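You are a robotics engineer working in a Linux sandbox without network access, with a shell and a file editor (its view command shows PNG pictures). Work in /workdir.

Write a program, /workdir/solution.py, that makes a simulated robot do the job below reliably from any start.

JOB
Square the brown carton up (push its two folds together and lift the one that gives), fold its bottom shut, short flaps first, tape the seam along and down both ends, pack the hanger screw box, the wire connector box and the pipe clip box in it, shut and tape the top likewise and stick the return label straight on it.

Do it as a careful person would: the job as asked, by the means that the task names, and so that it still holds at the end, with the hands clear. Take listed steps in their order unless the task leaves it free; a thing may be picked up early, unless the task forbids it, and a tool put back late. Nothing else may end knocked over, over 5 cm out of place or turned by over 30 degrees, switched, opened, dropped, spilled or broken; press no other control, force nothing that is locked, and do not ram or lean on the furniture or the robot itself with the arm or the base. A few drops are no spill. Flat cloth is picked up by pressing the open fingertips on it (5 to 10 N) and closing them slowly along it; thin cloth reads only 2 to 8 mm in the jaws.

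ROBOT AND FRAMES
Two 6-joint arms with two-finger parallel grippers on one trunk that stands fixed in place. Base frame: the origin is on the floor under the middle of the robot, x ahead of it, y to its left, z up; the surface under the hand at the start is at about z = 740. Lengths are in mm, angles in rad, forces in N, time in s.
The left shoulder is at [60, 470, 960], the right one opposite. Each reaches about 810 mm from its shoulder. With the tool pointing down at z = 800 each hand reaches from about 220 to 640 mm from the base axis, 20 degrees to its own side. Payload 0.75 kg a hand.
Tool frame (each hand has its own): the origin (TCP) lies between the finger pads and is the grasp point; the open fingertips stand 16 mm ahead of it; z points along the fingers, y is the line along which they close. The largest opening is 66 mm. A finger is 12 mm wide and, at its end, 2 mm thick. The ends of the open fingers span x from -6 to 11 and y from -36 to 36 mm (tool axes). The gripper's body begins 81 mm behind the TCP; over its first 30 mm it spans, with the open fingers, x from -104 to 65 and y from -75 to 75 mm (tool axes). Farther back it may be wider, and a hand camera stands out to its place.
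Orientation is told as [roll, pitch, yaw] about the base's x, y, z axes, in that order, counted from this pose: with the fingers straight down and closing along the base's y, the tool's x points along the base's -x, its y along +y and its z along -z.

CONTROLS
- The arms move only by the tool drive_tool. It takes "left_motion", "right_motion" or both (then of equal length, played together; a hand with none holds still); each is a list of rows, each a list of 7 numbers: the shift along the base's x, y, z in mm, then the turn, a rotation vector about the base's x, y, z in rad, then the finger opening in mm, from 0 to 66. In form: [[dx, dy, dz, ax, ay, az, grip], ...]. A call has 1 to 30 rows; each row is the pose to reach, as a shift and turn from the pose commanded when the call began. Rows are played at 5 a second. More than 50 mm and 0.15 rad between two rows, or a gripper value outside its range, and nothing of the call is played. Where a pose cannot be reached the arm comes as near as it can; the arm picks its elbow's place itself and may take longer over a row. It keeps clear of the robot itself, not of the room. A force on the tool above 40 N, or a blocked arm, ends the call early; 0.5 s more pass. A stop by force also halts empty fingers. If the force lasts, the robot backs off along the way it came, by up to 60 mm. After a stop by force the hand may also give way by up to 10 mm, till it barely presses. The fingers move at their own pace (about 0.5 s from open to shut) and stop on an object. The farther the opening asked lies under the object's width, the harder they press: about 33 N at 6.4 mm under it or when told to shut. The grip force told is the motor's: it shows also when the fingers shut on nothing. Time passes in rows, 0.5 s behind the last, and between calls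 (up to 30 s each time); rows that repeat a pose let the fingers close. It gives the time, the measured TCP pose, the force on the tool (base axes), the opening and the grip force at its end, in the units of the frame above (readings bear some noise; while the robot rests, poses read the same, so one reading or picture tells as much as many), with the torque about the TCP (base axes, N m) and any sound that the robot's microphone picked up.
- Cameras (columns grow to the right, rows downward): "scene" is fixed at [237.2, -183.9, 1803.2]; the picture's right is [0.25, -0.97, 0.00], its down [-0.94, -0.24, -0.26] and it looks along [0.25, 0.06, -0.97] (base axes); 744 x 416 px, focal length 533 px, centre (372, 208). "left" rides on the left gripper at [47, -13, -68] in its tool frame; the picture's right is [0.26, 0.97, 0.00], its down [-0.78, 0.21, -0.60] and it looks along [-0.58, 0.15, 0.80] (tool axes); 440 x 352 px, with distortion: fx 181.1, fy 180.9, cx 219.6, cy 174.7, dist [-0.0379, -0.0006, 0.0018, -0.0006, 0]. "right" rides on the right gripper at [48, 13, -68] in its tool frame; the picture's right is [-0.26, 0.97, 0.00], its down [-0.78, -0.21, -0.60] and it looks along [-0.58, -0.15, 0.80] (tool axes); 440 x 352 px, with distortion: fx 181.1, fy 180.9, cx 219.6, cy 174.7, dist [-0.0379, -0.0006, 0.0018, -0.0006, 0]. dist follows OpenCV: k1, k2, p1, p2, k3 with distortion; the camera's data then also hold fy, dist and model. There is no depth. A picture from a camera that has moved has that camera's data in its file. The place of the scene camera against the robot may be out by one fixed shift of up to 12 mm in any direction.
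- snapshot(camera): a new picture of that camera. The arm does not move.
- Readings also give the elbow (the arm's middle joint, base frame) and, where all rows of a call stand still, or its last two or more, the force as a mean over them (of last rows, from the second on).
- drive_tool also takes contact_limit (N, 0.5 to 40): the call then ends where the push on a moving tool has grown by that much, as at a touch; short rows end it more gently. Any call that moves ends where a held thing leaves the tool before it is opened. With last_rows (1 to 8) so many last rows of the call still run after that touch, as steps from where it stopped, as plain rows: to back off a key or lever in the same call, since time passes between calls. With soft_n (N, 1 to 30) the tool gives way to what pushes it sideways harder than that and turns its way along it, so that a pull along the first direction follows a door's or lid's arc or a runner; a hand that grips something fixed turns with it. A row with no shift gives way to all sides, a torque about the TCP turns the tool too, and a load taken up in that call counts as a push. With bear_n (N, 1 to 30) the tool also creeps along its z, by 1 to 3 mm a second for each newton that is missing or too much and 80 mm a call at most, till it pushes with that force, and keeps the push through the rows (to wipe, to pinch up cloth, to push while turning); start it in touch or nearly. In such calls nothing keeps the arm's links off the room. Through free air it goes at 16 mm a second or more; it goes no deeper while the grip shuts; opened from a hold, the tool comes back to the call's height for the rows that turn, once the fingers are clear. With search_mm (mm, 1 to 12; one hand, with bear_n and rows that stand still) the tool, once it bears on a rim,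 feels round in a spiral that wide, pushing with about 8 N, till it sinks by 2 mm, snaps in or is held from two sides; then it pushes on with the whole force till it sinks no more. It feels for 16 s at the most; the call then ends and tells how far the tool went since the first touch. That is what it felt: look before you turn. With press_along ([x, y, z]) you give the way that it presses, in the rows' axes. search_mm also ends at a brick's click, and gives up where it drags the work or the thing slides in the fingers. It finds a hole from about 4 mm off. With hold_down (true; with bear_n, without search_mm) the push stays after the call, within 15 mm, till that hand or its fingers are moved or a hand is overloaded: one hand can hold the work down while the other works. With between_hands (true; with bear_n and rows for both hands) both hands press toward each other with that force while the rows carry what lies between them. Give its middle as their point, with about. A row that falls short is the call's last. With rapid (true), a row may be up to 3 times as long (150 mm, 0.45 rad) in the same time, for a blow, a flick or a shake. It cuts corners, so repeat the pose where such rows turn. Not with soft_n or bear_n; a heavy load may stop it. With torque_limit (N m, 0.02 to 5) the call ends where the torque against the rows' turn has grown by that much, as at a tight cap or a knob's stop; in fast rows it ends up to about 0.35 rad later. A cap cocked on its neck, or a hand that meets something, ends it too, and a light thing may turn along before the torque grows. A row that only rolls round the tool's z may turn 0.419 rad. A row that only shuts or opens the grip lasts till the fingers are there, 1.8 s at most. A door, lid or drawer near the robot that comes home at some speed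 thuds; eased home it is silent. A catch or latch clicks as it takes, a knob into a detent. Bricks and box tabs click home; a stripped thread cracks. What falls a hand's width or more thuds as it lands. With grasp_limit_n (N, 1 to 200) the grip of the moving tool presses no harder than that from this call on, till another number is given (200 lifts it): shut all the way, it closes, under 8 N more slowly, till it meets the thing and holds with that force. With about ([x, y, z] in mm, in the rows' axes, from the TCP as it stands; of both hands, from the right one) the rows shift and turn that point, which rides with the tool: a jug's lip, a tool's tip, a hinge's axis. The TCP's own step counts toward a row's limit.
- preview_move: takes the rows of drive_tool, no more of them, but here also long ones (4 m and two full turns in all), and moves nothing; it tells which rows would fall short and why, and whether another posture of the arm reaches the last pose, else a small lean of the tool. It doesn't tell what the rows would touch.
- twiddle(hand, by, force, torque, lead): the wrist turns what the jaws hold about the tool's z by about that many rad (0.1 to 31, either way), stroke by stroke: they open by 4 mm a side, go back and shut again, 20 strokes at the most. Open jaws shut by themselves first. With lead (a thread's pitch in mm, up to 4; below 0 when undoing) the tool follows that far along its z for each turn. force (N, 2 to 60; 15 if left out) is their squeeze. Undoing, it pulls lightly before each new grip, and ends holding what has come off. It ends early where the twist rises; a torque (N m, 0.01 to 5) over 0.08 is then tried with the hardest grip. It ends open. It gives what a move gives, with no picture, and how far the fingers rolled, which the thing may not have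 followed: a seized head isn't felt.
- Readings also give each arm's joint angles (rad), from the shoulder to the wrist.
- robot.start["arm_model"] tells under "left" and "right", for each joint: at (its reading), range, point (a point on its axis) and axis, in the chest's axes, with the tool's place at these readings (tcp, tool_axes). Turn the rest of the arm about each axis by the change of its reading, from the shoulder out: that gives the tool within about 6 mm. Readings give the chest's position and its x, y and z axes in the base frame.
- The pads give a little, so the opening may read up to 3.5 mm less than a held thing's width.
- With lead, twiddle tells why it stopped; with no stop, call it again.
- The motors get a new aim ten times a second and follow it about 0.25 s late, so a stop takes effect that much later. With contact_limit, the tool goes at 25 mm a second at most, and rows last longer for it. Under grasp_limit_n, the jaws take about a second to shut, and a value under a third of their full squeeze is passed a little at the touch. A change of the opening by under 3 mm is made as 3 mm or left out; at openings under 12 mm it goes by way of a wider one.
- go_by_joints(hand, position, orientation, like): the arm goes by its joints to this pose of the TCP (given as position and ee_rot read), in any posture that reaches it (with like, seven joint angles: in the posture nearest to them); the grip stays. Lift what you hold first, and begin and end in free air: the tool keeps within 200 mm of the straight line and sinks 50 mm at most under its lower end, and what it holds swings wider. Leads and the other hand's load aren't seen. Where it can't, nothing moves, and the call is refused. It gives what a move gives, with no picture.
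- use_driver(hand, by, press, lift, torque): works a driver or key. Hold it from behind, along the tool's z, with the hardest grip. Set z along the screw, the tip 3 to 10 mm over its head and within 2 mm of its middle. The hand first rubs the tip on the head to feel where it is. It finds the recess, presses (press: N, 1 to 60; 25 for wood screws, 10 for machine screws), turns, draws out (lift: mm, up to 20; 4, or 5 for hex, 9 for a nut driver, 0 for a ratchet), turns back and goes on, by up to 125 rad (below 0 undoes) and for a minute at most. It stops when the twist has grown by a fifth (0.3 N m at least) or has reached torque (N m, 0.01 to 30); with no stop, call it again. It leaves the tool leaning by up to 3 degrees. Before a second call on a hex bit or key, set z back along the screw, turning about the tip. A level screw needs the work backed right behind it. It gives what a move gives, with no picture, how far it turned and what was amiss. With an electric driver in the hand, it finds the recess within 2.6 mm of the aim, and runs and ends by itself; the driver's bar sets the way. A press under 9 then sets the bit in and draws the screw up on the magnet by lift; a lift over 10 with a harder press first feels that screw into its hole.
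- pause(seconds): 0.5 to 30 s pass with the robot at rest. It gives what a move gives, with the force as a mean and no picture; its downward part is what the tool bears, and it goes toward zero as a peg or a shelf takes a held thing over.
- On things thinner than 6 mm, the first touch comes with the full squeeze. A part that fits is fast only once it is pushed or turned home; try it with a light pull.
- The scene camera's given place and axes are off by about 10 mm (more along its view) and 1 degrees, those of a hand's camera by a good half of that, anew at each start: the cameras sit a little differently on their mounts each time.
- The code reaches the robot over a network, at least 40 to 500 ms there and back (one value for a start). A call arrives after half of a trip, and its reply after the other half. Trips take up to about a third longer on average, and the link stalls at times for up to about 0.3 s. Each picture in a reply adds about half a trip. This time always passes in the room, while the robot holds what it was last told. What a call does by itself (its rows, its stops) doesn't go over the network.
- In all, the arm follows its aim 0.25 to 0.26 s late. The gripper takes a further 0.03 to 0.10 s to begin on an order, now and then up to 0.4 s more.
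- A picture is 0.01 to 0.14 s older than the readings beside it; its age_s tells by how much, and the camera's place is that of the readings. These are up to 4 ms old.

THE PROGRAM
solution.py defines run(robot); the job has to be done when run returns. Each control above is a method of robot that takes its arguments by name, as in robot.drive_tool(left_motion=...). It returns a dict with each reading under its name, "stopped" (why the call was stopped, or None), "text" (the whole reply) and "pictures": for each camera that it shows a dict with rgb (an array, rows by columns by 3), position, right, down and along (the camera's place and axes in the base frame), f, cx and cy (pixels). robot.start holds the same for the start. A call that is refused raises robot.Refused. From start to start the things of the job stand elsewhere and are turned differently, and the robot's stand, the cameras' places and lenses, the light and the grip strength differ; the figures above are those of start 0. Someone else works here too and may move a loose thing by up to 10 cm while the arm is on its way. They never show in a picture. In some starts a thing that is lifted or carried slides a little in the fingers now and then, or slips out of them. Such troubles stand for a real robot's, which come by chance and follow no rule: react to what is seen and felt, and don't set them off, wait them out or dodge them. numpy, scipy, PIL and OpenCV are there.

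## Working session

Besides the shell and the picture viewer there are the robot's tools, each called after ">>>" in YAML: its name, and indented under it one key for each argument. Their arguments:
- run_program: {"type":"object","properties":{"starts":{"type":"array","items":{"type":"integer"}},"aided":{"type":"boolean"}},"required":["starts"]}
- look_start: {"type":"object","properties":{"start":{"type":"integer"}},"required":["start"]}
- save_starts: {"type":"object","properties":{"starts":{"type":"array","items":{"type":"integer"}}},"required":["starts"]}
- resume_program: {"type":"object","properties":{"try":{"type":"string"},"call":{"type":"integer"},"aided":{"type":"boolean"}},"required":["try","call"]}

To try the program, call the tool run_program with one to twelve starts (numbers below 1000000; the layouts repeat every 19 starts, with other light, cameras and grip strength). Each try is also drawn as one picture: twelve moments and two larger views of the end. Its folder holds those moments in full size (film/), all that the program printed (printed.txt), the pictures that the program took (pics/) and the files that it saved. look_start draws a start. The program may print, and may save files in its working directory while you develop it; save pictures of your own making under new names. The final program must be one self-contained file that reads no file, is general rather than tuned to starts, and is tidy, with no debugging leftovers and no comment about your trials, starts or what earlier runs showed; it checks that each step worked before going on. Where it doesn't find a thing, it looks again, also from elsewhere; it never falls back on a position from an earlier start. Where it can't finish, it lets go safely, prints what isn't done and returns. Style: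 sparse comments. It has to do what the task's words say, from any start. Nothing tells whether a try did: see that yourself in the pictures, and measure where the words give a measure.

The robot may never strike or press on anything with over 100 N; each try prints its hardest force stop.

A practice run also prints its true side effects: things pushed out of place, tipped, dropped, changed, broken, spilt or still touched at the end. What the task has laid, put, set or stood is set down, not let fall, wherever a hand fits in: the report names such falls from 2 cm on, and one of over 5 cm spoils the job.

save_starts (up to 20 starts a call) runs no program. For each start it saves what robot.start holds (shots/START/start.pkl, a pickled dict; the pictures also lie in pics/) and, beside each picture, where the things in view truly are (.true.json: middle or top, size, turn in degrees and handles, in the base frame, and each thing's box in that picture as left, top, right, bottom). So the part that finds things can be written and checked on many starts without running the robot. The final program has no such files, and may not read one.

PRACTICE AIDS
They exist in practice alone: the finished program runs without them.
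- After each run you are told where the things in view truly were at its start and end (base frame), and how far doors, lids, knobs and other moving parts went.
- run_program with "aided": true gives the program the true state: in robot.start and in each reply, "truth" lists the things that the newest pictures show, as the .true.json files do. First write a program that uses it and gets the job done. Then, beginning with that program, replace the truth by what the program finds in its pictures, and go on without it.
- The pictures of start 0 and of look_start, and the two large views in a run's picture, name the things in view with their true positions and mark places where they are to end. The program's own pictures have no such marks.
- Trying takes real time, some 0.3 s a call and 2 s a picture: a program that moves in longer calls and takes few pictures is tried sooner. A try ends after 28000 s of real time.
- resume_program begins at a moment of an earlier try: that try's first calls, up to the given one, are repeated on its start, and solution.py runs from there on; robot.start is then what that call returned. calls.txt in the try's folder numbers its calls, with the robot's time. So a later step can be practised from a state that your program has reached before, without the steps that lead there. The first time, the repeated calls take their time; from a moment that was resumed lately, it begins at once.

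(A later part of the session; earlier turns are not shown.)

```bash
cd /workdir && cat src/d_steps.py | sed -n 1,560p
```

```text
# ---------------------------------------------------------------- the job

LEAN, LEVER = {'left': 11, 'right': 25}, {'left': 199, 'right': 241}
GRIP_DEPTH = 6
PACKING = {'wire connector box': dict(e=-55, slide=0, on=0, tilt=13, ahead=-22),
           'pipe clip box': dict(e=8, slide=34, on=0, tilt=8, ahead=0),
           'hanger screw box': dict(e=-45, slide=0, on=40, tilt=13, ahead=-13)}


class Job(Eyes):
    def __init__(self, robot):
        super().__init__(robot)
        self.load, self.gun_place, self.gun_lost = {}, None, False
        self.label_hold, self.label_laid = None, False
        self.tolerated = self.tapings = 0

    def withdraw(self, **ways):
        """Take hands off the work and out of the picture."""
        self.sync(*ways)
        self.go({h: within_reach(h, self.cmd[h][0] + by, self.cmd[h][1]) for h, by in ways.items()}, step=25)
        self.home(*ways)

    def persist(self, step, *args):
        """Every step begins with a look, so after a mishap the hands let go and it is done again."""
        for attempt in range(6):
            try:
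                if attempt:
                    self.release()
                step(*args)
                return True
            except Exception as trouble:
                print(f'Trouble: {trouble}.')
                log('' if isinstance(trouble, Failed) else __import__('traceback').format_exc()[-700:])
        return False

    def give_up(self):
        """Let go of everything; what cannot be put back in its place is set down where it is."""
        if not self.persist(self.release):
            for hand in self.load:
                self.press(hand, 8, tries=8)
                self.grip(hand, 66)
                self.shift(hand, 100 * Z)

    def holds(self, hand):
        return self.jaws[hand] == 0 and self.opening(hand) > 12

    def check_load(self):
        for hand, thing in self.load.items():
            if not self.holds(hand):
                raise Failed(f'the {thing} slipped from the fingers')

    def release(self):
        """Take the hands off the work, and set down what they carry."""
        self.sync(*HANDS)
        self.load = {h: thing for h, thing in self.load.items() if self.holds(h)}
        empty = [h for h in HANDS if h not in self.load]
        for h in empty:
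            if self.jaws[h] + 1.5 < self.opening(h):
                self.grip(h, min(66, self.opening(h) + 25))
        for h in self.load:
            self.lift(h, 130)
        if empty:
            self.withdraw(**{h: max(0, 1010 - self.tip(h)[2]) * Z - 25 * level(self.pose(h)[1][:, 2], 0) for h in empty})
        for h, thing in list(self.load.items()):
            if thing in BOXES:
                self.put_box(h, thing, self.free_spot(thing, lambda box: self.parking(box) + norm(box.c - SHOULDER[h]) * (h == 'right')))
            else:
                self.put_gun_back()
            self.home(h)

    def obstacles(self, *but):
        return [self.feeder, *gun_parts(self.gun)] + [box for name, box in self.boxes.items() if name not in but]

    # ---- boxes

    def box_grasp(self, hand, name, packing=False, box=None):
        """The most upright reachable grasp across a box that keeps clear of the other things, or the one for packing."""
        box, others, best = box or self.boxes[name], self.obstacles(name), None
        tilts, leans, ahead = (0, 10, -10, 20, -20, 30, -30, 38, -38), (0, 6, -6, 12, -12), 0
        if packing:
            tilts, leans, ahead = [PACKING[name]['tilt']], [0], PACKING[name]['ahead']
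        if packing or self.carton.c[2] == ON_BOTTOM:
            k = self.places['top']
            others.append(Thing(k.at(0, 15), k.az, (LENGTH + 8 + packing, WIDTH + 38 + packing, 190)))
        for half, tilt, lean in itertools.product((0, 180), tilts, leans):
            p = level(box.c + ahead * heading(box.az + half), TABLE + box.size[2] - GRIP_DEPTH)
            R = aim(box.az + half, tilt) @ turn(X, lean)
            if reaches(hand, p, R) and reaches(hand, p + 70 * Z, R):
                gap = hand_gap(p, R, others)
                cost = (abs(tilt) + 3 * abs(lean) + 4 * abs(joints(hand, p, R)[5]) + 8 * max(0, 4 - gap)
                        + max(0, stretch(hand, p, R) - 560))
                if (best is None or cost < best[0]) and gap > (0 if packing else -2):
                    best = cost, (p, R)

    def pick_box(self, hand, name, packing=0):
        """Lift a box; gives the height of the tool over its underside, or None if this hand cannot take it."""
        for _ in range(5):
            self.jaws[hand] = 66
            grasp = self.box_grasp(hand, name, packing)
            if grasp is None:
                return None
            p, R = grasp
            self.travel({hand: [within_reach(hand, p + 170 * Z, R, 575), (p - 72 * R[:, 2], R)]})
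            if not self.see_box(hand, name):
                continue
            grasp = self.box_grasp(hand, name, packing)
            if grasp is None or norm(grasp[0] - p) > 25 or norm(rotvec(grasp[1] @ R.T)) > .5:
                self.shift(hand, 100 * Z)
                continue
            p, R = grasp
            self.go({hand: (p + 28 * Z + self.cmd[hand][0] - self.pose(hand)[0], R)}, step=20)
            self.settle({hand: (p + 28 * Z, R)}, 1.5)
            if self.shift(hand, -28 * Z, step=10, contact_limit=18):
                self.settle({hand: (p, R)}, 4, 1)
                self.grip(hand, 0, 20, 5)
                height = self.pose(hand)[0][2] - TABLE
                if self.opening(hand) > BOXES[name][1] - 9 and self.lift(hand, 80) and self.holds(hand):
                    self.load[hand] = name
                    return height
                if self.holds(hand):
                    self.go({hand: (p, R)}, step=10)
                self.grip(hand, 66)
            self.lift(hand, 100)

    def put_box(self, hand, name, place):
        size = BOXES[name]
        R = self.cmd[hand][1]
        turns = [turn(Z, wrap(place.az - self.boxes[name].az + half)) @ R for half in (0, 180)]
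        p = level(place.c, TABLE + size[2] - GRIP_DEPTH)
        R = min(turns, key=lambda R: 9 * (not reaches(hand, p, R)) + abs(joints(hand, p, R)[5]) + max(0, stretch(hand, p, R) - 555) / 10)
        self.travel({hand: [within_reach(hand, level(self.cmd[hand][0], TABLE + 190), self.cmd[hand][1], 525),
                            within_reach(hand, p + 150 * Z, R, 570)]})
        self.go({hand: [within_reach(hand, p + up * Z, R, 590) for up in (90, 20)]}, step=25)
        self.settle({hand: (p + 14 * Z, R)}, 4, 1)
        self.shift(hand, (p[2] - 2 - self.pose(hand)[0][2]) * Z, step=7)
        self.check_load()
        self.grip(hand, 66)
        del self.load[hand]
        self.shift(hand, 60 * Z)
        self.lift(hand, 60)
        self.boxes[name] = Thing(level(place.c, TABLE), place.az, size)

    def free_spot(self, name, cost, awkward=lambda box: 0):
        """The cheapest place for a box with room for the fingers round it."""
        edge, left_edge = self.edges
        spots = [Thing((x, y, TABLE), az, BOXES[name]) for x in np.arange(max(edge, 230) + 40, 640, 15)
                 for y in np.arange(left_edge - 42, -150, -15) for az in (0, 90)]
        best = None
        for score, box in sorted(((cost(box), box) for box in spots), key=lambda pair: pair[0]):
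            if best and score > best[0]:
                break
            rim = box.outline()
            if rim[:, 0].min() > edge + 12 and rim[:, 1].max() < left_edge - 12:
                fingers = np.array([box.at(e, f) for e in (-25, 25) for f in (-48, 48)])
                score += 4 * max(0, 20 - min(t.distance(np.r_[rim, fingers]).min() for t in self.obstacles(name))) ** 2
                if best is None or score < best[0]:
                    score += awkward(box)
                if best is None or score < best[0]:
                    best = score, box
        return best[1]

    def work_gap(self, box):
        points = outlines([box])
        return min(zone_gaps(k.c[None], k.az, STAGES[stage]['free'], points)[0] for stage, k in self.places.items())

    def parking(self, box):
        lane = zone_gaps(self.places['top'].c[None], self.places['top'].az, [(0, 330, -70, 70, 0)], outlines([box]))[0]
        far = max(0, norm(box.c[:2] - SHOULDER['left'][:2]) - 550)
        return max(0, 45 - self.work_gap(box)) ** 2 + .3 * norm(box.c[:2] - (470, 330)) + .2 * box.az + np.clip(20 - lane, 0, 60) + 2 * far

    def footprint(self):
        k = self.carton
        return Thing(k.at(-83), k.az, (408, 274, 9)) if k.c[2] < ON_BOTTOM else Thing(k.c, k.az, (LENGTH + 8, WIDTH + 8, 190))

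    def shove(self, name):
        """Drag a hemmed-in box by its top to where the fingers fit round it."""
        box, others = self.boxes[name], self.obstacles(name) + [self.footprint()]
        least = min(8, min(t.distance(box.outline()).min() for t in others) - 1)
        ways = sorted(itertools.product(range(30, 160, 20), range(0, 360, 15)), key=lambda way: way[0] * (1 + abs(sin(way[1]))))
        for (distance, az), hand in itertools.product(ways, HANDS):
            way = distance * heading(box.az + az)
            places = [Thing(box.c + t * way, box.az, box.size) for t in (.3, .6, .8, 1)]
            rim = np.concatenate([place.outline() for place in places])
            if min(t.distance(rim).min() for t in others) < least or not self.on_table(places[-1].c - (60, -70, 0)):
                continue
            poses = [tip_at(box.at(z=box.size[2]), aim(box.az + side, tilt)) for tilt in (0, 15, 30, -15) for side in (90, -90)]
            poses = [(p, R) for p, R in poses if all(reaches(hand, q, R, 580) and hand_gap(q, R, others) > 3 for q in (p, p + way))]
            if poses and all(self.box_grasp(hand, name, box=place) for place in places[2:]):
                break
        else:
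            raise Failed(f'the {name} is hemmed in')
        p, R = poses[0]
        self.jaws[hand] = 44
        self.travel({hand: (p + 130 * Z, R)})
        self.land(hand, p + 12 * Z, R)
        self.press(hand, 4)
        for _ in range(2):
            self.shift(hand, level(p + way - self.pose(hand)[0], 0), step=12, bear_n=6, press_along=[0, 0, -1])
        self.withdraw(**{hand: 110 * Z})
        self.see_boxes(name)

    def park(self, name):
        """Stand a box where the left hand can pack it from, to the left of all work on the carton."""
        def handover(box):
            return max(norm(box.c[:2] - SHOULDER[h][:2]) for h in HANDS) + .2 * (90 - box.az) + 9 * max(0, gap - carton.distance(box.outline()).min())

        def awkward(box):
            grasp = self.box_grasp('left', name, 50, box)
            return .5 * max(0, stretch('left', *grasp) - 560) ** 2 if grasp else 600

        carton = self.footprint()
        gap = 20 + carton.size[2] / 2.5
        if not any(self.box_grasp(h, name) for h in HANDS):
            self.shove(name)
        if not self.pick_box('left', name):
            self.home('left')
            if not self.pick_box('right', name):
                raise Failed(f'the {name} could not be picked up')
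            self.put_box('right', name, self.free_spot(name, handover))
            self.home('right')
            if not self.pick_box('left', name):
                raise Failed(f'the {name} could not be picked up')
        self.put_box('left', name, self.free_spot(name, self.parking, awkward))

    def make_room(self):
        """Where the tape gun cramps the flat carton, it is slid aside until it is needed."""
        aside = Thing(self.gun.c - 90 * Y, self.gun.az, GUN)
        now, then = (plan_place(STAGES['square'], [self.feeder, *gun_parts(gun)], self.edges, self.carton)[0] for gun in (self.gun, aside))
        log('room', now, then)
        if now > then + 350 and not self.gun_place:
            self.gun_place = self.gun
            self.slide_gun(aside)
            self.home('right')

    def clear_table(self):
        self.survey()
        self.make_room()
        self.places = {stage: plan_place(STAGES[stage], self.obstacles(*BOXES), self.edges, self.carton)[1] for stage in STAGES}
        for name in sorted(BOXES, key=lambda name: -self.boxes[name].c[1]):
            if self.work_gap(self.boxes[name]) < 30 or not self.box_grasp('left', name, 40):
                self.park(name)
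        self.home('left')

    # ---- squaring

    def drag_flat(self, k, goal, e):
        """Slide the flat carton with the right fingertips at e along it."""
        az = azimuth((k.at(e) + goal.at(e)) / 2 - SHOULDER['right']) + (k.az - goal.az) / 2
        p, R = tip_at(level(k.at(e, 5), TABLE + 8 + WIDTH * sin(self.wall_angle)), aim(az, 12))
        self.jaws['right'] = 66
        self.travel({'right': [(p + 130 * Z, R), (p + 15 * Z, R)]})
        self.expect_lying(k, 25)
        self.press('right', 5)
        for _ in range(3):
            k, tip, (p, R) = self.carton, self.tip('right'), self.cmd['right']
            way, swing = level(goal.at(*k.local(tip)) - tip, 0), goal.az - k.az
            if norm(way) < 6 and abs(swing) < 3:
                break
            bend = X * way[0] if way[0] < 0 else Y * way[1]
            self.go({'right': [within_reach('right', p + bend, turn(Z, swing / 2) @ R), within_reach('right', p + way, turn(Z, swing) @ R)]},
                    step=18, swing=.06, bear_n=10, press_along=[0, 0, -1])
            self.carton = Thing(level(goal.c + self.tip('right') - tip - way, k.c[2]), goal.az)
            self.see_lying(False)
        log('DRAG', e, I(goal.c), goal.az)
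        self.withdraw(right=120 * Z)

    def better_place(self, k, gain):
        """Where the flat carton is easier to open by that much, and the spot to drag it by; drawn aside by one end, it turns about the other."""
        scene = STAGES['square'], self.obstacles(), self.edges, k

        def cost(place):
            return place_costs(*scene, level(place.c, 0)[None], place.az)[0]

        def room(place):
            return zone_gaps(place.c[None], place.az, [(-287, 121, -137, 137, 0)], outlines(self.obstacles()))[0]

        least, goal = plan_place(*scene, turns=k.az + vec(-4, 0, 4))
        plans = [(cost(k), None), (1.2 * least + gain, (goal, -10))]
        least, goal = plan_place(*scene)
        for e, pivot in (95, -196), (-196, 95):
            place = Thing(k.at(pivot) - pivot * heading(goal.az), goal.az)
            if room(place) > min(8, room(k)) and max(self.edges[0] + 40, ROBOT_FRONT + 130) < place.at(e)[0] < FAR_LIMIT - 130:
                plans.append((1.3 * least + 2 * gain + cost(place) / 1e4, (place, e)))
        log('flat', [round(c) for c, _ in plans])
        return min(plans, key=lambda plan: plan[0])[1]

    def stops(self, k):
        """Poses of the left fingertips against the left fold, and higher up, where the wall can lean over them."""
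        def poses(skew, roll):
            return [tip_at(level(k.at(LENGTH / 2 + 19), TABLE + up), aim(k.az + 180 + skew, tilt, roll))
                    for up, tilt in ((0, 45), (45, 66), (150, 45))]
< truncated lines 293-296 >
...     cost = abs(way[0]) + 200 * (np.ptp(rolls) > 3.2) + 200 * max(0, max(np.abs(rolls)) - 2.6)
            return cost + sum(max(0, 25 - hand_gap(*pose, self.obstacles() + [PLATFORM])) + max(0, stretch('left', *pose) - 570)
                              + 200 * (not reaches('left', *pose, 606)) for pose in poses(*way))

        return poses(*min(itertools.product((0, 12, 24, -12), (-90, 90)), key=awkward))[:2]

    def expect_lying(self, k, tolerance):
        if norm(self.see_lying(False).c - k.c) > tolerance:
            raise Failed('the carton was moved')

    def lift_fold(self, k, angle, stop, force):
        """Push the folds together and lift the right one until the walls stand upright."""
        flat = angle < 20
        self.jaws.update(left=0, right=66)
        hinge = level(k.at(-LENGTH / 2 + 15 * (not flat)), TABLE + 4)
        goals = {'left': stop,
                 'right': tip_at(level(k.at(-LENGTH / 2 - WIDTH - 22), TABLE), aim(k.az, 42)) if flat
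                 else self.on_wall(hinge - 15 * k.e, angle, WIDTH + 15)}
        self.travel({h: [(p + 150 * Z, R), (p + 30 * Z, R)] for h, (p, R) in goals.items()})
        self.settle({h: (p + 15 * Z, R) for h, (p, R) in goals.items()}, 4)
        self.expect_lying(k, 12)
        self.press('left', 6)
        if flat:
            self.press('right', 3)
            start = self.pose('right')
            self.shift('right', 60 * k.e + 5 * Z, step=6, bear_n=1, press_along=[0, 0, -1])
            self.press('right', force, k.e, tries=7)
            for _ in range(3):
                self.shift('right', 20 * Z, step=10, bear_n=force, press_along=list(k.e))
            tip = self.tip('right')
            angle = np.degrees(np.arcsin(np.clip((tip[2] - TABLE - 4) / (WIDTH + 6), 0, 1)))
            hinge = level(tip + (WIDTH + 6) * cos(angle) * k.e, TABLE + 4)
        else:
            start = self.pose('right')
            self.press('right', 5, cos(angle) * k.e - sin(angle) * Z)
        for a in np.linspace(angle, 92, 6)[1:]:
            radius = norm(k.local(self.tip('right'))[::2] - k.local(hinge)[::2])
            if not 135 < radius < 192:
                self.go({'right': start}, step=12)
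                raise Failed('the fold did not give')
            self.go({'right': self.on_wall(hinge, a, np.clip(radius, 155, 180))}, step=12, bear_n=7,
                    press_along=list(cos(a) * k.e - sin(a) * Z))

    def on_wall(self, hinge, angle, radius):
        k = self.carton
        return tip_at(hinge + radius * (sin(angle) * Z - cos(angle) * k.e), aim(k.az, np.interp(angle, (20, 90), (42, 20))))

    def overbend(self, R):
        """Lean the walls far past upright, as the creases spring back: the right fingertips push on until they slide onto the top."""
        k, lag = self.carton, level(self.cmd['left'][0] - self.pose('left')[0], 0)
        self.wall_angle = 90
        self.go({'left': tip_at(self.tip('left') + lag + 52 * Z, R)}, step=10)
        for gap, height in (222, 166), (194, 159), (160, 159):
            ahead = (self.tip('left') - self.tip('right')) @ k.e - gap
            self.shift('right', np.clip(ahead, 0, 45) * k.e + (TABLE + height - self.tip('right')[2]) * Z, step=7)
            log('    ', k.local(self.tip('right')), k.local(self.tip('left')))
        self.press('right', 8, tries=1, hold_down=True)
        self.withdraw(left=100 * k.e + 110 * Z)
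        self.sync('right')
        last = 180 - np.degrees(np.arcsin(np.clip((self.tip('right')[2] - TABLE - 8) / WIDTH, .7, 1)))
        for a, force in ((last + 134) / 2, 13), (134, 10), (118, 3), (102, 1):
            way = (WIDTH + 5) * ((sin(a) - sin(last)) * Z - (cos(a) - cos(last)) * k.e)
            self.shift('right', way * (1 if a > last else (.5, .5, 1)), step=10, bear_n=force, press_along=[0, 0, -1])
            log('    ', last, a, k.local(self.tip('right')))
            if a == 134:
                self.press('right', 12, tries=1)
                self.wait(1)
            last = a
        self.withdraw(right=100 * Z - 25 * k.e)

    def square(self):
        force = 11
        for attempt in range(8):
            k = self.see_lying()
            if self.wall_angle > 74:
                return
            move = attempt < 5 and self.better_place(k, 80 * (1 + attempt) if self.wall_angle < 20 else 2000)
            if move:
                self.drag_flat(k, *move)
            else:
                low, high = self.stops(k)
                self.lift_fold(k, self.wall_angle, low, force)
                self.overbend(high[1])
                force = min(force + 4, 20)
        raise Failed('the carton would not square up')

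    # ---- carrying

    def lifting_spot(self, k):
        """Stretched out, the left arm cannot lift the lying carton: the place to slide it to first."""
        centres = np.array([k.c + d * heading(a) for d in range(0, 140, 10) for a in range(60, 150, 10)])
        zones, points = [(-126, 126, -122, 180, 0), (0, 330, -85, 105, 45)], outlines(self.obstacles())
        gap = np.min([zone_gaps(k.c + t * (centres - k.c), k.az, zones, points) for t in (.5, 1)], 0)
        reach = np.linalg.norm((centres + LENGTH / 2 * k.e - SHOULDER['left'])[:, :2], axis=1)
        cost = (np.maximum(0, reach - 640) + 4 * np.maximum(0, 22 - gap) + .1 * np.linalg.norm(centres - k.c, axis=1)
                + 2 * np.maximum(0, max(ROBOT_FRONT + 110, self.edges[0] + 13) - centres[:, 0]))
        log('lifting', I(k.c), I(centres[cost.argmin()]), reach[cost.argmin()], gap[cost.argmin()])
        return centres[cost.argmin()]

    def carry(self, hold, goal, roll, place):
        """Take the carton between the fingertips at hold, roll it about its length and stand it at place."""
        top = max(hold.c[2], goal.c[2]) + 95
        spot = self.lifting_spot(hold) if roll == 90 else hold.c
        # Squeezing, the arms give way forward; and the carton comes down well clear of what stands behind its place.
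        goal = Thing(goal.c - (11 if roll < 180 else 17) * X, goal.az)
        clear = goal.c - np.clip(45 - zone_gaps(place.c[None], place.az, [FOOT], outlines([self.feeder]))[0], 0, 32) * X
        middle = level((spot + clear) / 2 - 8 * X, top)
        over = [(level(spot, top), hold.az, 0)]
        over += [(middle, (hold.az + goal.az) / 2, t) for t in np.linspace(0, 1, 2 + int(roll // 45))]
        down = [(c, goal.az, 1) for c in (level(clear, top), clear + 34 * Z, goal.c + 24 * Z, goal.c + 18 * Z)]

        def grasp(h, style, c, az, t, gap=0):
            twist, steep = style
            tilt = np.interp(c[2] if roll else hold.c[2], (811, 823, 845), (72, 76, 90))
            if steep:
                tilt = min(tilt, np.interp(c[2] if roll else 0, (top - 70, top), (58, 90)))
            R = aim(az + 90 + 90 * SIDE[h], tilt, twist - SIDE[h] * roll * t)
            return tip_at(c + SIDE[h] * (LENGTH / 2 + CARD + gap) * heading(az), R)

        def strain(h, style):
            ends = [[(k.c + up * Z, k.az, t, gap) for up, gap in ((150, 60), (30, 60), (0, 30), (0, 0))] for t, k in enumerate((hold, goal))]
            poses = [grasp(h, style, *s) for s in ends[0] + over * (roll > 0) + ends[1][::-1]]
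            q = np.array([joints(h, *pose)[5] for pose in poses])
            gap = min(hand_gap(*pose, self.obstacles() + [TOP]) for pose in poses)
            wrist = abs(q).max() + 40 * max(0, abs(q).max() - 2.75) + 4 * abs(np.diff(q)).max() + (not roll) * style[0] / 70
            return wrist + .1 * max(0, 35 - gap) + .4 * max(0, 20 - gap) + 3 * style[1]

        def span():
            return norm(self.tip('left') - self.tip('right'))

        def squeeze(ways, force=10, **options):
            done = self.go(ways, bear_n=force * (1 if self.boxes else 1.5), between_hands=True, **options)
            if span() < LENGTH - 25:
                raise Failed('the carton slipped from the hands')
            return done

        def follow(stations, step):
            for _ in range(3):
                ways = {h: [grasp(h, base[h], *station) for station in stations] for h in HANDS}
                if squeeze(ways, step=step):
                    return
                stations = stations[np.argmin([row_count(self.cmd['left'], pose, 5, .03) for pose in ways['left']]):]

        # Until it is taped the carton shears between two points, so open fingers lie along its walls; they also steer it best.
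        loose = roll < 180
        twists = [a for a in range(0, 360, 15) if not loose or abs(sin(a - roll)) < .55] if roll else [0, 180]
        base = {h: min(itertools.product(twists, (False, roll != 90)), key=lambda style: strain(h, style)) for h in HANDS}
        log('base', base)
        self.jaws.update(left=60 * loose, right=60 * loose)
        first = {h: grasp(h, base[h], hold.c - 5 * Z * (not loose), hold.az, 0, 24 + 6 * loose) for h in HANDS}
        self.travel({h: [grasp(h, base[h], hold.c + 150 * Z, hold.az, 0, 60), grasp(h, base[h], hold.c + 30 * Z, hold.az, 0, 35)]
                     for h in HANDS})
        self.go(first, step=15)
        self.settle(first, 5)
        self.go({h: (self.cmd[h][0] - SIDE[h] * 20 * hold.e, self.cmd[h][1]) for h in HANDS}, step=6)
        for _ in range(4):
            before = span()
            squeeze(dict(self.cmd), rest=7)
            if before - span() < 2:
                break
        log('span', span(), [hold.local(self.tip(h)) for h in HANDS])
        for h in HANDS:
            self.cmd[h] = grasp(h, base[h], hold.c, hold.az, 0)[0], self.cmd[h][1]
        if roll:
            follow([(spot + 10 * Z, hold.az, 0), (spot + 25 * Z, hold.az, 0)], 6)
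            # A stretched arm trails as it rises, which would shear the open carton.
            for height in np.linspace(spot[2] + 45, top, 3) if loose else ():
                squeeze({h: (self.cmd[h][0] + np.clip(height + 5 * SIDE[h] - self.tip(h)[2], 0, 55) * Z, self.cmd[h][1]) for h in HANDS}, step=9)
            follow(over[loose:], 9)
            self.flaps = dict.fromkeys(FLAPS, 0)
        self.carton = place
        follow(down if roll else [(goal.c + 8 * Z, goal.az, 1)], 10)
        along = -np.mean([goal.local(self.tip(h))[0] for h in HANDS])
        drop = np.mean([self.tip(h)[2] for h in HANDS]) - goal.c[2] + 6
        squeeze({h: [(self.cmd[h][0] + along * goal.e - t * drop * Z, self.cmd[h][1]) for t in (.3, 1)] for h in HANDS}, 8, step=6)
        for _ in range(2):
            k = self.see_standing(hidden=True)
            if norm(k.c - place.c) < 10 and abs(k.az - place.az) < 4 or max(abs(k.local(self.tip(h))[1]) for h in HANDS) > 40:
                break
            squeeze({h: (self.cmd[h][0] + place.at(SIDE[h] * LENGTH / 2) - k.at(SIDE[h] * LENGTH / 2), self.cmd[h][1])
                     for h in HANDS}, 8, step=5)
        squeeze(dict(self.cmd), 3, rest=3)
        # The lag of each arm is let out first, or the hand that leaves last would push the carton on.
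        rest = {h: (level(self.pose(h)[0], self.cmd[h][0][2]), self.cmd[h][1]) for h in HANDS}
        self.go({h: [(p, R), (p + SIDE[h] * 50 * goal.e, R)] for h, (p, R) in rest.items()}, step=10)
        self.withdraw(**{h: SIDE[h] * 20 * goal.e + 160 * Z for h in HANDS})

    def place_for(self, height):
        place = plan_place(STAGES['bottom' if height == ON_FLAPS else 'top'], self.obstacles(), self.edges, self.carton)[1]
        return Thing(level(place.c, height), place.az)

    def stand_up(self):
        if self.carton.c[2] != ON_FLAPS:
            self.square()
            k, place = self.carton, self.place_for(ON_FLAPS)
            self.carry(Thing(k.at(-103 / np.tan(np.radians(self.wall_angle)), -17, 103), k.az), Thing(place.at(0, 18, 17), place.az), 90, place)
        self.see_standing()

    def turn_over(self):
        if self.carton.c[2] != ON_BOTTOM:
            k, place = self.see_standing(), self.place_for(ON_BOTTOM)
            self.carry(Thing(k.at(z=-18), k.az), Thing(place.at(z=18), place.az), 180, place)
        self.see_standing()

    def slide(self, place):
        k, up = self.carton, 30 if self.carton.c[2] == ON_BOTTOM else 17
        place = Thing(level(place.c, k.c[2]), place.az)
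        self.carry(Thing(k.at(z=up), k.az), Thing(place.at(z=up), place.az), 0, place)
        log('SLIDE from', I(k.c), round(k.az), 'to', I(place.c), place.az)
        return self.see_standing()

    def line_up(self, *free):
        """Look at the standing carton and slide it back if it has left its place."""
        def excess(k):
            scene = STAGES['bottom' if k.c[2] == ON_FLAPS else 'top'], self.obstacles(), self.edges, k
            return place_costs(*scene, level(k.c, 0)[None], k.az)[0] - plan_place(*scene)[0] + (k.az - place.az) ** 2

        k = self.see_standing(*free)
        place = self.place_for(k.c[2])
        log('excess', excess(k), I(place.c), place.az)
        if excess(k) > self.tolerated + 250:
            k = self.slide(place)
            self.tolerated = min(excess(k), 300)
        return k

    # ---- flaps

    def fold_short(self):
        """Fold both short flaps far in, as they spring back; one that lands on the boxes stays under the right hand."""
        k, angles = self.carton, dict(self.flaps)
        packed = k.c[2] == ON_BOTTOM
        self.jaws.update(left=56, right=26 if packed else 56)

        def at(h, a):
            a = max(a, angles[h] - 25)
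            if packed and h == 'right':
                return tip_at(flap_point(k, h, 56, min(a, 96), 42, 4), aim(k.az, 48))
            R = aim(k.az + 90 + 90 * SIDE[h], np.interp(a, (85, 160), (27, -3)), 180)
            return tip_at(flap_point(k, h, np.interp(a, (60, 135), (62, 48)), a, 8 * packed, 4), R)

        first = {h: at(h, -90) for h in HANDS}
        self.travel({h: (level(p + SIDE[h] * 45 * k.e, k.c[2] + 165), R) for h, (p, R) in first.items()})
        self.go(first)
        self.settle(first, 3)
        stations = [a for a in (-8, 0, 8, 16, 26, 38, 52, 68, 84, 102, 120, 138, 155, 168) if a > min(angles[h] for h in HANDS) - 20]
        self.track({h: [at(h, a) for a in stations] for h in HANDS}, step=6)
        if packed:
            self.sync('right')
            self.press('right', 18, hold_down=True)
        self.wait(1)
        done = HANDS[:1] if packed else HANDS
        self.go({h: [at(h, 130), at(h, 95), at(h, 70)] for h in done}, step=14)
        self.withdraw(**{h: 70 * Z + SIDE[h] * 50 * k.e for h in done})
        self.flaps.update(left=95, right=95)
        self.see_standing(*done)
        if packed and self.tip('right')[2] > k.c[2] + 70:
            self.flaps['right'] = 55
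        if min(self.flaps[h] for h in HANDS) < 82:
            raise Failed('a short flap stands up')

    def pinch_flap(self, flap):
        """Anchor the carton by a standing flap."""
        self.jaws['right'] = 66
        p, R = tip_at(flap_point(self.carton, flap, 62, self.flaps[flap], 10, 0), aim(self.carton.az, 28))
        self.travel({'right': (p + 70 * Z, R)})
```

```bash
cd /workdir && cat src/d_steps.py | sed -n 560,1100p; cat src/e_run.py
```

```text
        self.travel({'right': (p + 70 * Z, R)})
        self.land('right', p, R)
        self.grip('right', 0)
        if p[0] > self.edges[0]:
            self.press('right', 8, tries=1, hold_down=True)

    def swing_flap(self, flap, along=68):
        """Push a long flap round its crease with the left fingertips and hold it down."""
        k, start = self.carton, self.flaps[flap]
        inward = k.f if flap == 'front' else -k.f
        R = aim(k.az + (180 if flap == 'front' else 192), 45)
        hinge = flap_point(k, flap, 0, 0, along, 0)

        def at(a):
            return hinge + np.interp(a, (10, 45, 90), (68, 61, 52)) * (sin(a) * inward + cos(a) * Z)

        self.jaws['left'] = 0
        p = tip_at(at(start - 25) if start > 0 else hinge + (FLAP * sin(start) - 29) * inward + 62 * cos(start) * Z, R)[0]
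        self.travel({'left': within_reach('left', level(p, hinge[2] + 135), R)})
        self.land('left', p, R)
        for a in [a for a in (-15, 0, 14, 28, 42, 56, 70) if a > start - 10]:
            lead = (self.cmd['left'][0] - self.pose('left')[0]) @ inward
            if lead > 48:
                raise Failed(f'the {flap} flap is stuck')
            slack = max(0, lead - np.interp(a, (42, 70), (45, 12)))
            self.shift('left', at(a) - self.tip('left') - slack * inward, step=6)
            log('    ', a, (self.tip('left') - hinge) @ np.stack([inward, Z], 1), lead)
        self.shift('left', at(86) + (68 - along) * k.e - self.tip('left'), step=8)
        self.press('left', 13, hold_down=True)
        log('    flap down', self.tip('left')[2] - hinge[2])
        if not -15 < self.tip('left')[2] - hinge[2] < 22:
            raise Failed(f'the {flap} flap would not go down')
        self.flaps[flap] = 90

    def hold_flap(self, flap):
        """The stiffer right arm holds the carton by a folded long flap."""
        k = self.carton
        self.jaws['right'] = 36
        p, R = tip_at(k.at(8, 46 if flap == 'back' else -46, 56), aim(k.az, 26, 0 if flap == 'back' else 180))
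        self.travel({'right': within_reach('right', p + (115 if flap == 'back' else 80) * Z, R)})
        self.land('right', p + 12 * Z, R)
        self.press('right', 14, hold_down=True)

    def straddle(self, side):
        """Spread the left fingers over the seam, which frees the right hand; too low, a finger would catch in it."""
        k, low = self.carton, self.tip('left')[2]
        self.sync('left')
        for rise in 16, 7, 7, 7, 7:
            if self.tip('left')[2] < low + 7:
                self.shift('left', rise * Z)
        self.jaws['left'] = 66
        self.shift('left', level(k.at(68, 8 * side) - self.tip('left'), 0), step=15, rest=3)
        for _ in range(3):
            across = k.local(self.tip('left'))[1]
            if abs(across) > 5:
                self.shift('left', -across * k.f, step=10)
        log('    straddle', self.tip('left')[2] - low)
        self.press('left', 10, hold_down=True)
        self.withdraw(right=100 * Z - 60 * k.e)
        if abs(self.see_standing('front', 'back', hidden=True).local(self.tip('left'))[1]) > 24:
            raise Failed('the fingers are beside the seam')

    def shut(self):
        """Fold all flaps, the short ones first; the left hand ends across the seam."""
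        k = self.carton
        packed = k.c[2] == ON_BOTTOM
        first, last = ('front', 'back') if packed else ('back', 'front')
        if self.flaps[first] < 40:
            if packed or min(self.flaps[h] for h in HANDS) < 88:
                self.fold_short()
                self.mark('long')
            if not packed:
                self.pinch_flap(last)
            self.swing_flap(first, -15 if packed else 68)
            self.sync('right')
            self.grip('right', 26 if packed else 66)
            self.shift('right', 65 * Z, step=20)
            self.see_standing(hidden=True)
            self.hold_flap(first)
            self.sync('left')
            self.shift('left', 130 * Z + 20 * k.e)
        else:
            self.hold_flap(first)
        self.swing_flap(last)
        self.straddle(-1 if packed else 1)
        if min(self.flaps.values()) < 76:
            raise Failed('a long flap stands up')

    def seal(self):
        """Shut the upper flaps and tape them, or do what is missing of that."""
        if self.carton.c[2] == ON_BOTTOM and self.flaps['front'] < 40:
            self.flaps['right'] = min(self.flaps['right'], 55)
        self.line_up(*(FLAPS[2:] if min(self.flaps[h] for h in HANDS) > 82 else HANDS))
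        bare = HANDS
        if min(self.flaps.values()) < 76:
            self.shut()
        else:
            bare = self.bare_halves()
            if 'right' in bare:
                self.hold_carton('left')
        if bare:
            self.mark('tape')
            self.tape(bare)
            self.mark('check')
            self.tapings += 1
            if self.bare_halves():
                if self.tapings < 4:
                    raise Failed('some of the seam is bare')
                print('Some of the seam may still be bare.')
        self.tapings = 0

    # ---- packing

    def spread_flap(self):
        """Bend the far flap outward, so that it lets the hand in."""
        k = self.line_up('back')
        if self.flaps['back'] < -12:
            return
        self.jaws['left'] = 0
        self.pinch_flap('front')

        def at(a):
            return tip_at(flap_point(k, 'back', 54, a, 55, -5), aim(k.az + 180 + np.interp(a, (-60, 0), (22, 5)), 35))

        p, R = at(25)
        self.travel({'left': [(p + 80 * Z + 60 * k.e, R), (p + 60 * Z, R)]})
        self.land('left', p, R)
        self.track({'left': [at(a) for a in (5, -12, -28, -42, -52, -60)]}, step=7)
        self.wait(1)
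        self.go({'left': [at(-35), (at(-35)[0] + 110 * Z + 60 * k.e, at(-35)[1])]}, step=20)
        self.sync('right')
        self.grip('right', 66)
        self.shift('right', 80 * Z, step=20)
        self.home()
        self.flaps['back'] = -18
        self.see_standing('back')
        if self.flaps['back'] > -8:
            raise Failed('the far flap sprang back')

    def pack_box(self, name):
        plan = PACKING[name]
        self.places['top'] = self.line_up()
        height = self.pick_box('left', name, 10)
        if not height and Thing(self.carton.c, self.carton.az, (LENGTH, WIDTH, WALL)).distance(self.boxes[name].c) == 0:
            print(f'The {name} has slipped into the carton.')
            del self.boxes[name]
            return self.home('left')
        if not height:
            self.park(name)
            height = self.pick_box('left', name, 10)
        if not height:
            raise Failed(f'the {name} is awkward to take')
        self.lift('left', ON_BOTTOM + 230 - self.cmd['left'][0][2])
        self.check_load()
        k = self.see_standing(hidden=True)
        R = aim(k.az + 180, plan['tilt'])
        floor = TABLE + 2 * CARD + plan['on'] + height

        def at(e, f, z):
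            return within_reach('left', level(k.at(e - plan['ahead'], f), z), R)

        e, top = plan['e'] + plan['slide'], ON_BOTTOM + 200
        self.travel({'left': [at(e / 2 + 110, 18, top + 30), at(e / 2, 18, top)]})
        stations = [(e / 2, 18, top - 100), (e / 2, 11, floor + 65), (e, 4, floor + 50), (e, 4, floor + 12)]
        for station in stations + [(plan['e'], 4, floor + 10)] * (plan['slide'] > 0):
            self.shift('left', at(*station)[0] - self.pose('left')[0], step=20)
            self.check_load()
            log('   at', k.local(self.pose('left')[0]), k.local(at(*station)[0]))
        self.shift('left', (floor - 3 - self.pose('left')[0][2]) * Z, step=7)
        self.check_load()
        log('   set down', self.pose('left')[0][2] - floor)
        if self.pose('left')[0][2] > floor + 18:
            raise Failed(f'the {name} does not go down')
        self.grip('left', 66)
        del self.load['left']
        self.go({'left': [at(e / 2, 10, floor + 75), at(e / 2, 18, top)]}, step=22)
        del self.boxes[name]
        self.home('left')

    # ---- taping

    def hover_over_gun(self):
        """Bring the open fingers over the handle, which the hand's camera finds from close by."""
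        for _ in range(3):
            gun = self.gun
            self.jaws['right'] = 56
            self.travel({'right': (gun.at(-100, 17, 160), aim(gun.az, 0))})
            self.gun = find_gun(self.view('right')) or self.see_gun()
            if norm(self.gun.c - gun.c) < 25 and abs(self.gun.az - gun.az) < 15:
                return self.gun
        raise Failed('the tape gun keeps moving')

    def grip_gun(self, along):
        self.land('right', self.gun.at(along, 17, 42), aim(self.gun.az, 0))
        self.grip('right', 0)
        if not self.holds('right'):
            raise Failed('the fingers missed the tape gun')

    def take_gun(self):
        """Lift the gun by its handle and let it swing down under the fingertips."""
        left = self.gun
        gun = self.hover_over_gun()
        if not self.gun_place or (norm(gun.c - left.c) > 30 and not self.gun_lost):
            self.gun_place = gun
        self.grip_gun(-100)
        self.load['right'], self.gun_lost = 'tape gun', True
        p, R = gun.at(-100, 17, 42), aim(gun.az, 0)
        self.go({'right': [within_reach('right', p + a * gun.e + b * Z, R, 555) for a, b in ((20, 100), (70, 200), (50, 320))]}, step=20)
        self.check_load()
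        self.travel({'right': within_reach('right', level(p + 30 * gun.e, TABLE + 360), aim(gun.az, LEAN['right'] + 3), 555)})
        self.let_hang('right', LEVER['right'] - ROLLER_AT[0])

    def let_hang(self, hand, along, *cameras):
        """Ease the grip, so that the gun hangs about plumb, and see how it does."""
        self.check_load()
        self.grip(hand, 0, 10, 8)
        self.grip(hand, 0, 200, 5)
        self.check_load()
        down = self.pose(hand)[1].T @ -Z
        self.held = vec(np.degrees(np.arctan2(down[0], down[2])), along, 0, 10 * SIDE[hand])
        self.see_held_gun(hand, hand, 'scene', *cameras)

    def gun_pose(self, hand, place, slope):
        """Tool pose for a place (along, across, up) of the roller; along and the handle point to the hand's side."""
        k = self.carton
        lean = np.degrees(np.arctan2(self.nose[0], self.nose[2] - TIP))
        if hand == 'left' and slope > 25:
            lean = min(lean, 18)
        for less in range(0, 40, 2):
            R = turn(k.f, SIDE[hand] * (slope - 90)) @ aim(k.az - 90, lean - less)
            pose = within_reach(hand, k.at(SIDE[hand] * place[0], *place[1:]) - R @ self.nose, R)
            roll, bend = joints(hand, *pose)[3:5] * (-SIDE[hand], 1)
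            if -1 < roll < 2.7 and (bend > .55 or bend * np.sin(roll) > .2):
                break
        return pose

    def roller(self, hand, pose=None):
        p, R = pose or self.pose(hand)
        return self.carton.local(p + R @ self.nose) * (SIDE[hand], 1, 1)

    def lay_strip(self, hand):
        """From the middle of the seam to the hand's own end and down that wall."""
        k, off = self.carton, np.zeros(3)

        def roll(*stations, step=8):
            self.sounds.clear()
            self.go({hand: [self.gun_pose(hand, off + (along, 0, up), slope) for along, up, slope in stations]}, step=step)
            self.gst((stations[-1], self.sounds), hand)
            self.check_load()
            return ' '.join(self.sounds)

        def hover(along, up, slope):
            for _ in range(3):
                self.see_held_gun(hand, 'scene')
                miss = (along, 0, up) - self.roller(hand)
                if abs(miss[1]) < 5 and norm(miss) < 10:
                    break
                off[:] = self.roller(hand, self.cmd[hand]) - self.roller(hand)
                roll((along, up, slope), step=14)
            log('off', off, self.nose)

        roll((120, 160, 45), (-12, 150, 18), step=28)
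        hover(-12, 100, 18)
        up = next((up for up in range(60, -25, -10) if 'rip' in roll((-12, up, 18))), None)
        if up is None:
            raise Failed('the tape does not take')
        up, deepest = up - 23 - 4 * self.tapings, up - 42
        roll((-12, up, 18))
        for again in True, False:
            heard = ''
            for along, slope in (20, 18), (52, 18), (84, 16), (114, 14):
                up = max(deepest, up - 4 * (along == 84) - 6 * ('rip' not in heard and along > 20))
                heard = roll((along, up, slope), step=10)
                off[1] -= .5 * self.roller(hand)[1]
                if again and 'snap' in heard and along > 20:
                    # The strip broke off where the roller bore too lightly.
                    up = max(deepest, up - 6)
                    roll((along, up + 55, 18), (0, up + 55, 18), (0, up, 18), step=12)
                    break
            else:
                break
        roll((152, up, 9), step=5)
        # Off the edge the roller drops, and against the wall it swerves away from the robot.
        off[1] -= self.roller(hand)[1] + 5
        up += 30 - self.roller(hand)[2]
        self.press(HANDS[hand == 'left'], 24, tries=1, hold_down=True)
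        roll((141, up, 4))
        inward = -SIDE[hand] * k.e
        for force in vec(4, 7) + (k.c[2] == ON_BOTTOM) + self.tapings:
            self.sounds.clear()
            self.press(hand, force, inward, tries=1)
            self.gst(((0,), self.sounds), hand)
            for height in 46, 28, 10:
                _, across, up = self.roller(hand)
                self.shift(hand, (height - up) * Z - .6 * across * k.f, step=6, bear_n=force, press_along=list(inward))
                self.gst(((height,), self.sounds), hand)
            if 'rip' in ' '.join(self.sounds).split('snap')[0]:
                break
        along, off[1], up = self.roller(hand, self.cmd[hand]) - off * (1, 0, 1)
        roll((along - 6, up + 10, 30), (along - 12, up + 25, 60), step=14)
        roll((190, 70, 65), (245, 140, 70), step=20)

    def pass_gun(self, giver, taker):
        """Hand the hanging gun over above the carton."""
        tips = {h: vec(270, -110, self.carton.c[2] + 105 + LEVER[h]) for h in HANDS}
        R = {'left': aim(-90, 80), 'right': aim(90, LEAN['right'] + 3)}
        back = R[taker][:, 2] * -1
        self.jaws[taker] = 66
        self.travel({giver: tip_at(tips[giver] + 30 * Z, R[giver]),
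                     taker: tip_at(tips[taker] + 60 * back + SIDE[taker] * 130 * Y, R[taker])})
        self.settle({giver: tip_at(tips[giver], R[giver])}, 5)
        self.let_hang(giver, self.held[1], *{'right'} - {giver})
        if giver == 'right':
            self.handle_seat = self.see_handle()
        deeper = 11
        for last in False, False, True:
            origin, axes = hanging_gun(giver, self.pose(giver), *self.held)
            goal = origin + (ROLLER_AT[0] - LEVER[taker]) * axes[:, 0] - (13 * back if taker == 'left' else 3 * back - deeper * Y)
            self.shift(taker, goal + 50 * back - self.tip(taker), step=20)
            self.settle({taker: tip_at(goal + 45 * back, R[taker])}, 2.5)
            self.shift(taker, goal - self.tip(taker), step=10)
            self.settle({taker: tip_at(goal, R[taker])}, 3)
            self.grip(taker, 0)
            self.gpose(taker)
            if 18 < self.opening(taker) < 27:
                short = self.see_handle() - self.handle_seat if taker == 'right' else 0
                log('   short', short)
                if short < 6 or last:
                    break
                deeper += min(short, 12)
            self.grip(taker, 66)
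            self.shift(taker, 60 * back, step=20)
            self.see_held_gun(giver, 'right', 'scene')
        else:
            raise Failed('the tape gun could not be handed over')
        self.grip(giver, 66)
        self.load, self.held[1] = {taker: 'tape gun'}, LEVER[taker] - ROLLER_AT[0]
        self.shift(giver, -50 * R[giver][:, 2] + SIDE[giver] * 90 * Y, step=20)
        self.gpose(taker)
        self.check_load()

    def hold_carton(self, hand):
        k = self.carton
        self.jaws[hand] = 66
        p, R = tip_at(k.at(SIDE[hand] * 85, 0, 56), aim(k.az + 90 + 90 * SIDE[hand], 45))
        self.travel({hand: (p + 80 * Z + SIDE[hand] * 30 * k.e, R)})
        self.land(hand, p + 14 * Z, R)
        self.press(hand, 12, hold_down=True)

    def let_go(self, hand):
        self.sync(hand)
        self.shift(hand, 90 * Z + SIDE[hand] * 90 * self.carton.e)

    def put_gun_back(self):
        """Set the gun's head down, lower its handle toward the robot and push it straight."""
        if 'left' in self.load:
            self.pass_gun('left', 'right')
            self.home('left')
        self.mark('back')
        gun = self.gun = self.gun_place
        self.let_hang('right', self.held[1])
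        radius = ROLLER_AT[0] + self.held[1] + 4
        head = gun.at(145, 17, 29)

        def at(slope, lean):
            return within_reach('right', *tip_at(head + radius * (sin(slope) * Z - cos(slope) * gun.e), aim(gun.az, lean)))

        p, R = at(66, 55)
        self.travel({'right': [(level(p, self.cmd['right'][0][2]), aim(gun.az, 28)), (p + 90 * Z, R)]})
        self.go({'right': (p + 15 * Z, R)}, step=10)
        self.grip('right', 0, 15, 4)
        self.go({'right': [at(52, 35), at(38, 15), at(24, 0), at(10, 0)]}, step=14)
        self.shift('right', at(0, 0)[0] - 3 * Z - self.pose('right')[0], step=6)
        self.grip('right', 56)
        self.load = {}
        self.shift('right', 120 * Z)
        self.slide_gun(gun)
        self.gun_lost = False

    def slide_gun(self, place):
        for again in True, True, False:
            gun = self.hover_over_gun()
            log('   gun off by', gun.c - place.c, gun.az - place.az)
            if not again or (norm(gun.c - place.c) < 22 and abs(gun.az - place.az) < 12):
                break
            self.grip_gun(-55)
            self.go({'right': (place.at(-55, 17, 55), aim(place.az, 0))}, step=10, swing=.06)
            self.settle({'right': (place.at(-55, 17, 44), aim(place.az, 0))}, 4)
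            self.grip('right', 56)
            self.shift('right', 120 * Z)

    def tape(self, bare):
        """Each hand tapes its half of the seam while the other holds the carton; the left one does so already."""
        self.take_gun()
        self.gpose('right')
        if 'right' in bare:
            self.see_standing(hidden=True)
            self.go({'right': self.gun_pose('right', (330, 0, 60), 75)})
            self.mark('strip1')
            self.lay_strip('right')
            self.mark('pass1')
            self.let_go('left')
        if 'left' in bare:
            self.pass_gun('right', 'left')
            self.travel({'left': tip_at(vec(320, 220, self.carton.c[2] + 105 + LEVER['left']), aim(0, LEAN['left'])), 'right': HOME['right']})
            self.let_hang('left', self.held[1])
            self.gpose('left')
            self.mark('strip2')
            self.see_standing('front', 'back', hidden=True)
            if min(self.flaps.values()) < 70:
                raise Failed('the tape does not hold the flaps')
            self.hold_carton('right')
            self.lay_strip('left')
            self.mark('pass2')
            self.let_go('right')
        else:
            self.home('left')
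        self.put_gun_back()
        self.home()

    # ---- the label

    def take_label(self, hand, skew, roll):
        self.jaws[hand] = 30
        p, R = label_grip(self.label, skew, roll, 40)
        self.travel({hand: [(p + 140 * Z, R), (p + 12 * Z, R)]})
        self.settle({hand: (p, R)}, 2, 3)
        label = find_label(self.view('scene'), self.on_table)
        if not label or norm(label.c - self.label.c) > 12:
            raise Failed('the label was moved')
        p, R = label_grip(label, skew, roll)
        self.shift(hand, p - self.pose(hand)[0], step=8)
        self.settle({hand: (p, R)}, 2.5, 1)
        self.grip(hand, 0)
        p, R = self.cmd[hand]
        self.go({hand: [(p - 30 * label.e + 20 * Z, R), (p - 40 * label.e + 125 * Z, R)]}, step=12)
        self.label_hold = hand, turn(Z, -label.az) @ R

    def lay_label(self, hand, grasp):
        """Lower the label's free end on the carton, where the other hand pins it, and slip the fingers out."""
        k, s, other = self.carton, SIDE[hand], HANDS[hand == 'left']
        az, off = k.az + 90 + 90 * s, np.zeros(3)
        R = turn(Z, az) @ grasp

        def tips(e, up):
            return within_reach(hand, *tip_at(k.at(s * e, LABEL_PLACE, TOP_FACE + up) - off, R))

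        self.travel({hand: tips(25, 100)})
        try:
            seen = self.see_standing()
        except Failed:
            seen = k
        if norm(seen.c - k.c) > 10 or abs(seen.az - k.az) > 3:
            k, az, R = seen, az + seen.az - k.az, turn(Z, seen.az - k.az) @ R
            self.go({hand: tips(25, 100)})
        self.carton = k
        for _ in range(3):
            self.settle({hand: tips(25, 78)}, 2.5)
            self.lab('hover')
            held = fit_held_label(self.view('scene'), self.tip(hand), az)
            if held is None:
                self.label_hold = None
                raise Failed('the label is not in the fingers')
            off = held[1] * heading(az - 90)
            if abs(held[2]) < 2.5:
                break
            R = turn(Z, -held[2]) @ R
            self.go({hand: (self.cmd[hand][0] + tips(25, 78)[0] - self.pose(hand)[0], turn(Z, -held[2]) @ self.cmd[hand][1])})
        for e, up in (26, 45), (34, 25), (40, 10):
            self.shift(hand, tips(e, up)[0] - self.pose(hand)[0], step=8)
            self.lab(up)
        self.jaws[other] = 40
        p, Q = tip_at(k.at(-s * 5, LABEL_PLACE, TOP_FACE), aim(k.az + 90 - 90 * s, 35))
        self.travel({other: (p + 90 * Z - s * 40 * k.e, Q)})
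        self.land(other, p + 14 * Z, Q)
        self.press(other, 8, hold_down=True)
        self.lab('pressed')
        self.grip(hand, 14)
        self.label_hold, self.label_laid = None, True
        self.shift(hand, -45 * R[:, 2], step=6)
        self.lab('drawn')
        self.shift(hand, 100 * Z + s * 50 * k.e)
        self.sync(other)
        self.shift(other, 90 * Z)
        self.home()

    def dab_label(self, label):
        """Press the label on all over; wiping would drag the carton along."""
        k = self.carton
        hand = 'right' if k.c[1] < 80 else 'left'
        self.jaws[hand] = 50
        R = aim(k.az + 90 + 90 * SIDE[hand], 30)
        spots = [tip_at(k.at(*label.at(SIDE[hand] * e)), R)[0] for e in (44, 22, 0, -22, -44)]
        self.travel({hand: (spots[0] + 70 * Z, R)})
        self.land(hand, spots[0] + 20 * Z, R)
        for p in spots:
            self.shift(hand, level(p - self.pose(hand)[0], 0), step=12)
            self.press(hand, 7, tries=3)
            self.lab('dab')
            self.sync(hand)
            self.shift(hand, 28 * Z, step=14)
        self.withdraw(**{hand: 80 * Z})

    def stick_label(self):
        k = self.see_standing()
        if not (self.label_hold or self.label_laid and find_stuck_label(self.view('scene'), k)):
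            self.see_label()
            self.home()
            _, hand, skew, roll, place = plan_label(self.label, self.obstacles(), self.edges, k)
            log(hand, skew, roll, place.c, place.az)
            for tolerance in 15, 24, 32:
                if norm(level(place.c - k.c, 0)) > tolerance:
                    k = self.slide(place)
            self.mark('take')
            self.take_label(hand, skew, roll)
            self.mark('lay')
            self.see_standing()
        if self.label_hold:
            self.lay_label(*self.label_hold)
        k = self.see_standing()
        label = find_stuck_label(self.view('scene'), k)
        if not label:
            raise Failed('the label is not on the carton')
        self.dab_label(label)
        label = find_stuck_label(self.view('scene'), self.see_standing())
        if not label:
            raise Failed('the label came off')
        log('label at', label.c, label.az)
        self.lab('end')
        if abs(label.az) > 8:
            print(f'The label is {abs(label.az):.0f} degrees askew.')

    def steps(self):
        return [('clear the table', self.clear_table), ('square the carton up', self.stand_up), ('shut and tape its bottom', self.seal),
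                ('turn it over', self.turn_over), ('open its top', self.spread_flap),
                *[(f'pack the {name}', self.pack_box, name) for name in PACKING],
                ('shut and tape its top', self.seal), ('stick the label on', self.stick_label)]
def run(robot):
    job = Job(robot)
    steps = job.steps()
    for i, (_, *step) in enumerate(steps):
        if not job.persist(*step):
            job.give_up()
            print('Not done: ' + '; '.join(words for words, *_ in steps[i:]) + '.')
            return
    print('The carton is packed, taped and labelled.' + ' The tape gun is not back in its place.' * job.gun_lost)
```

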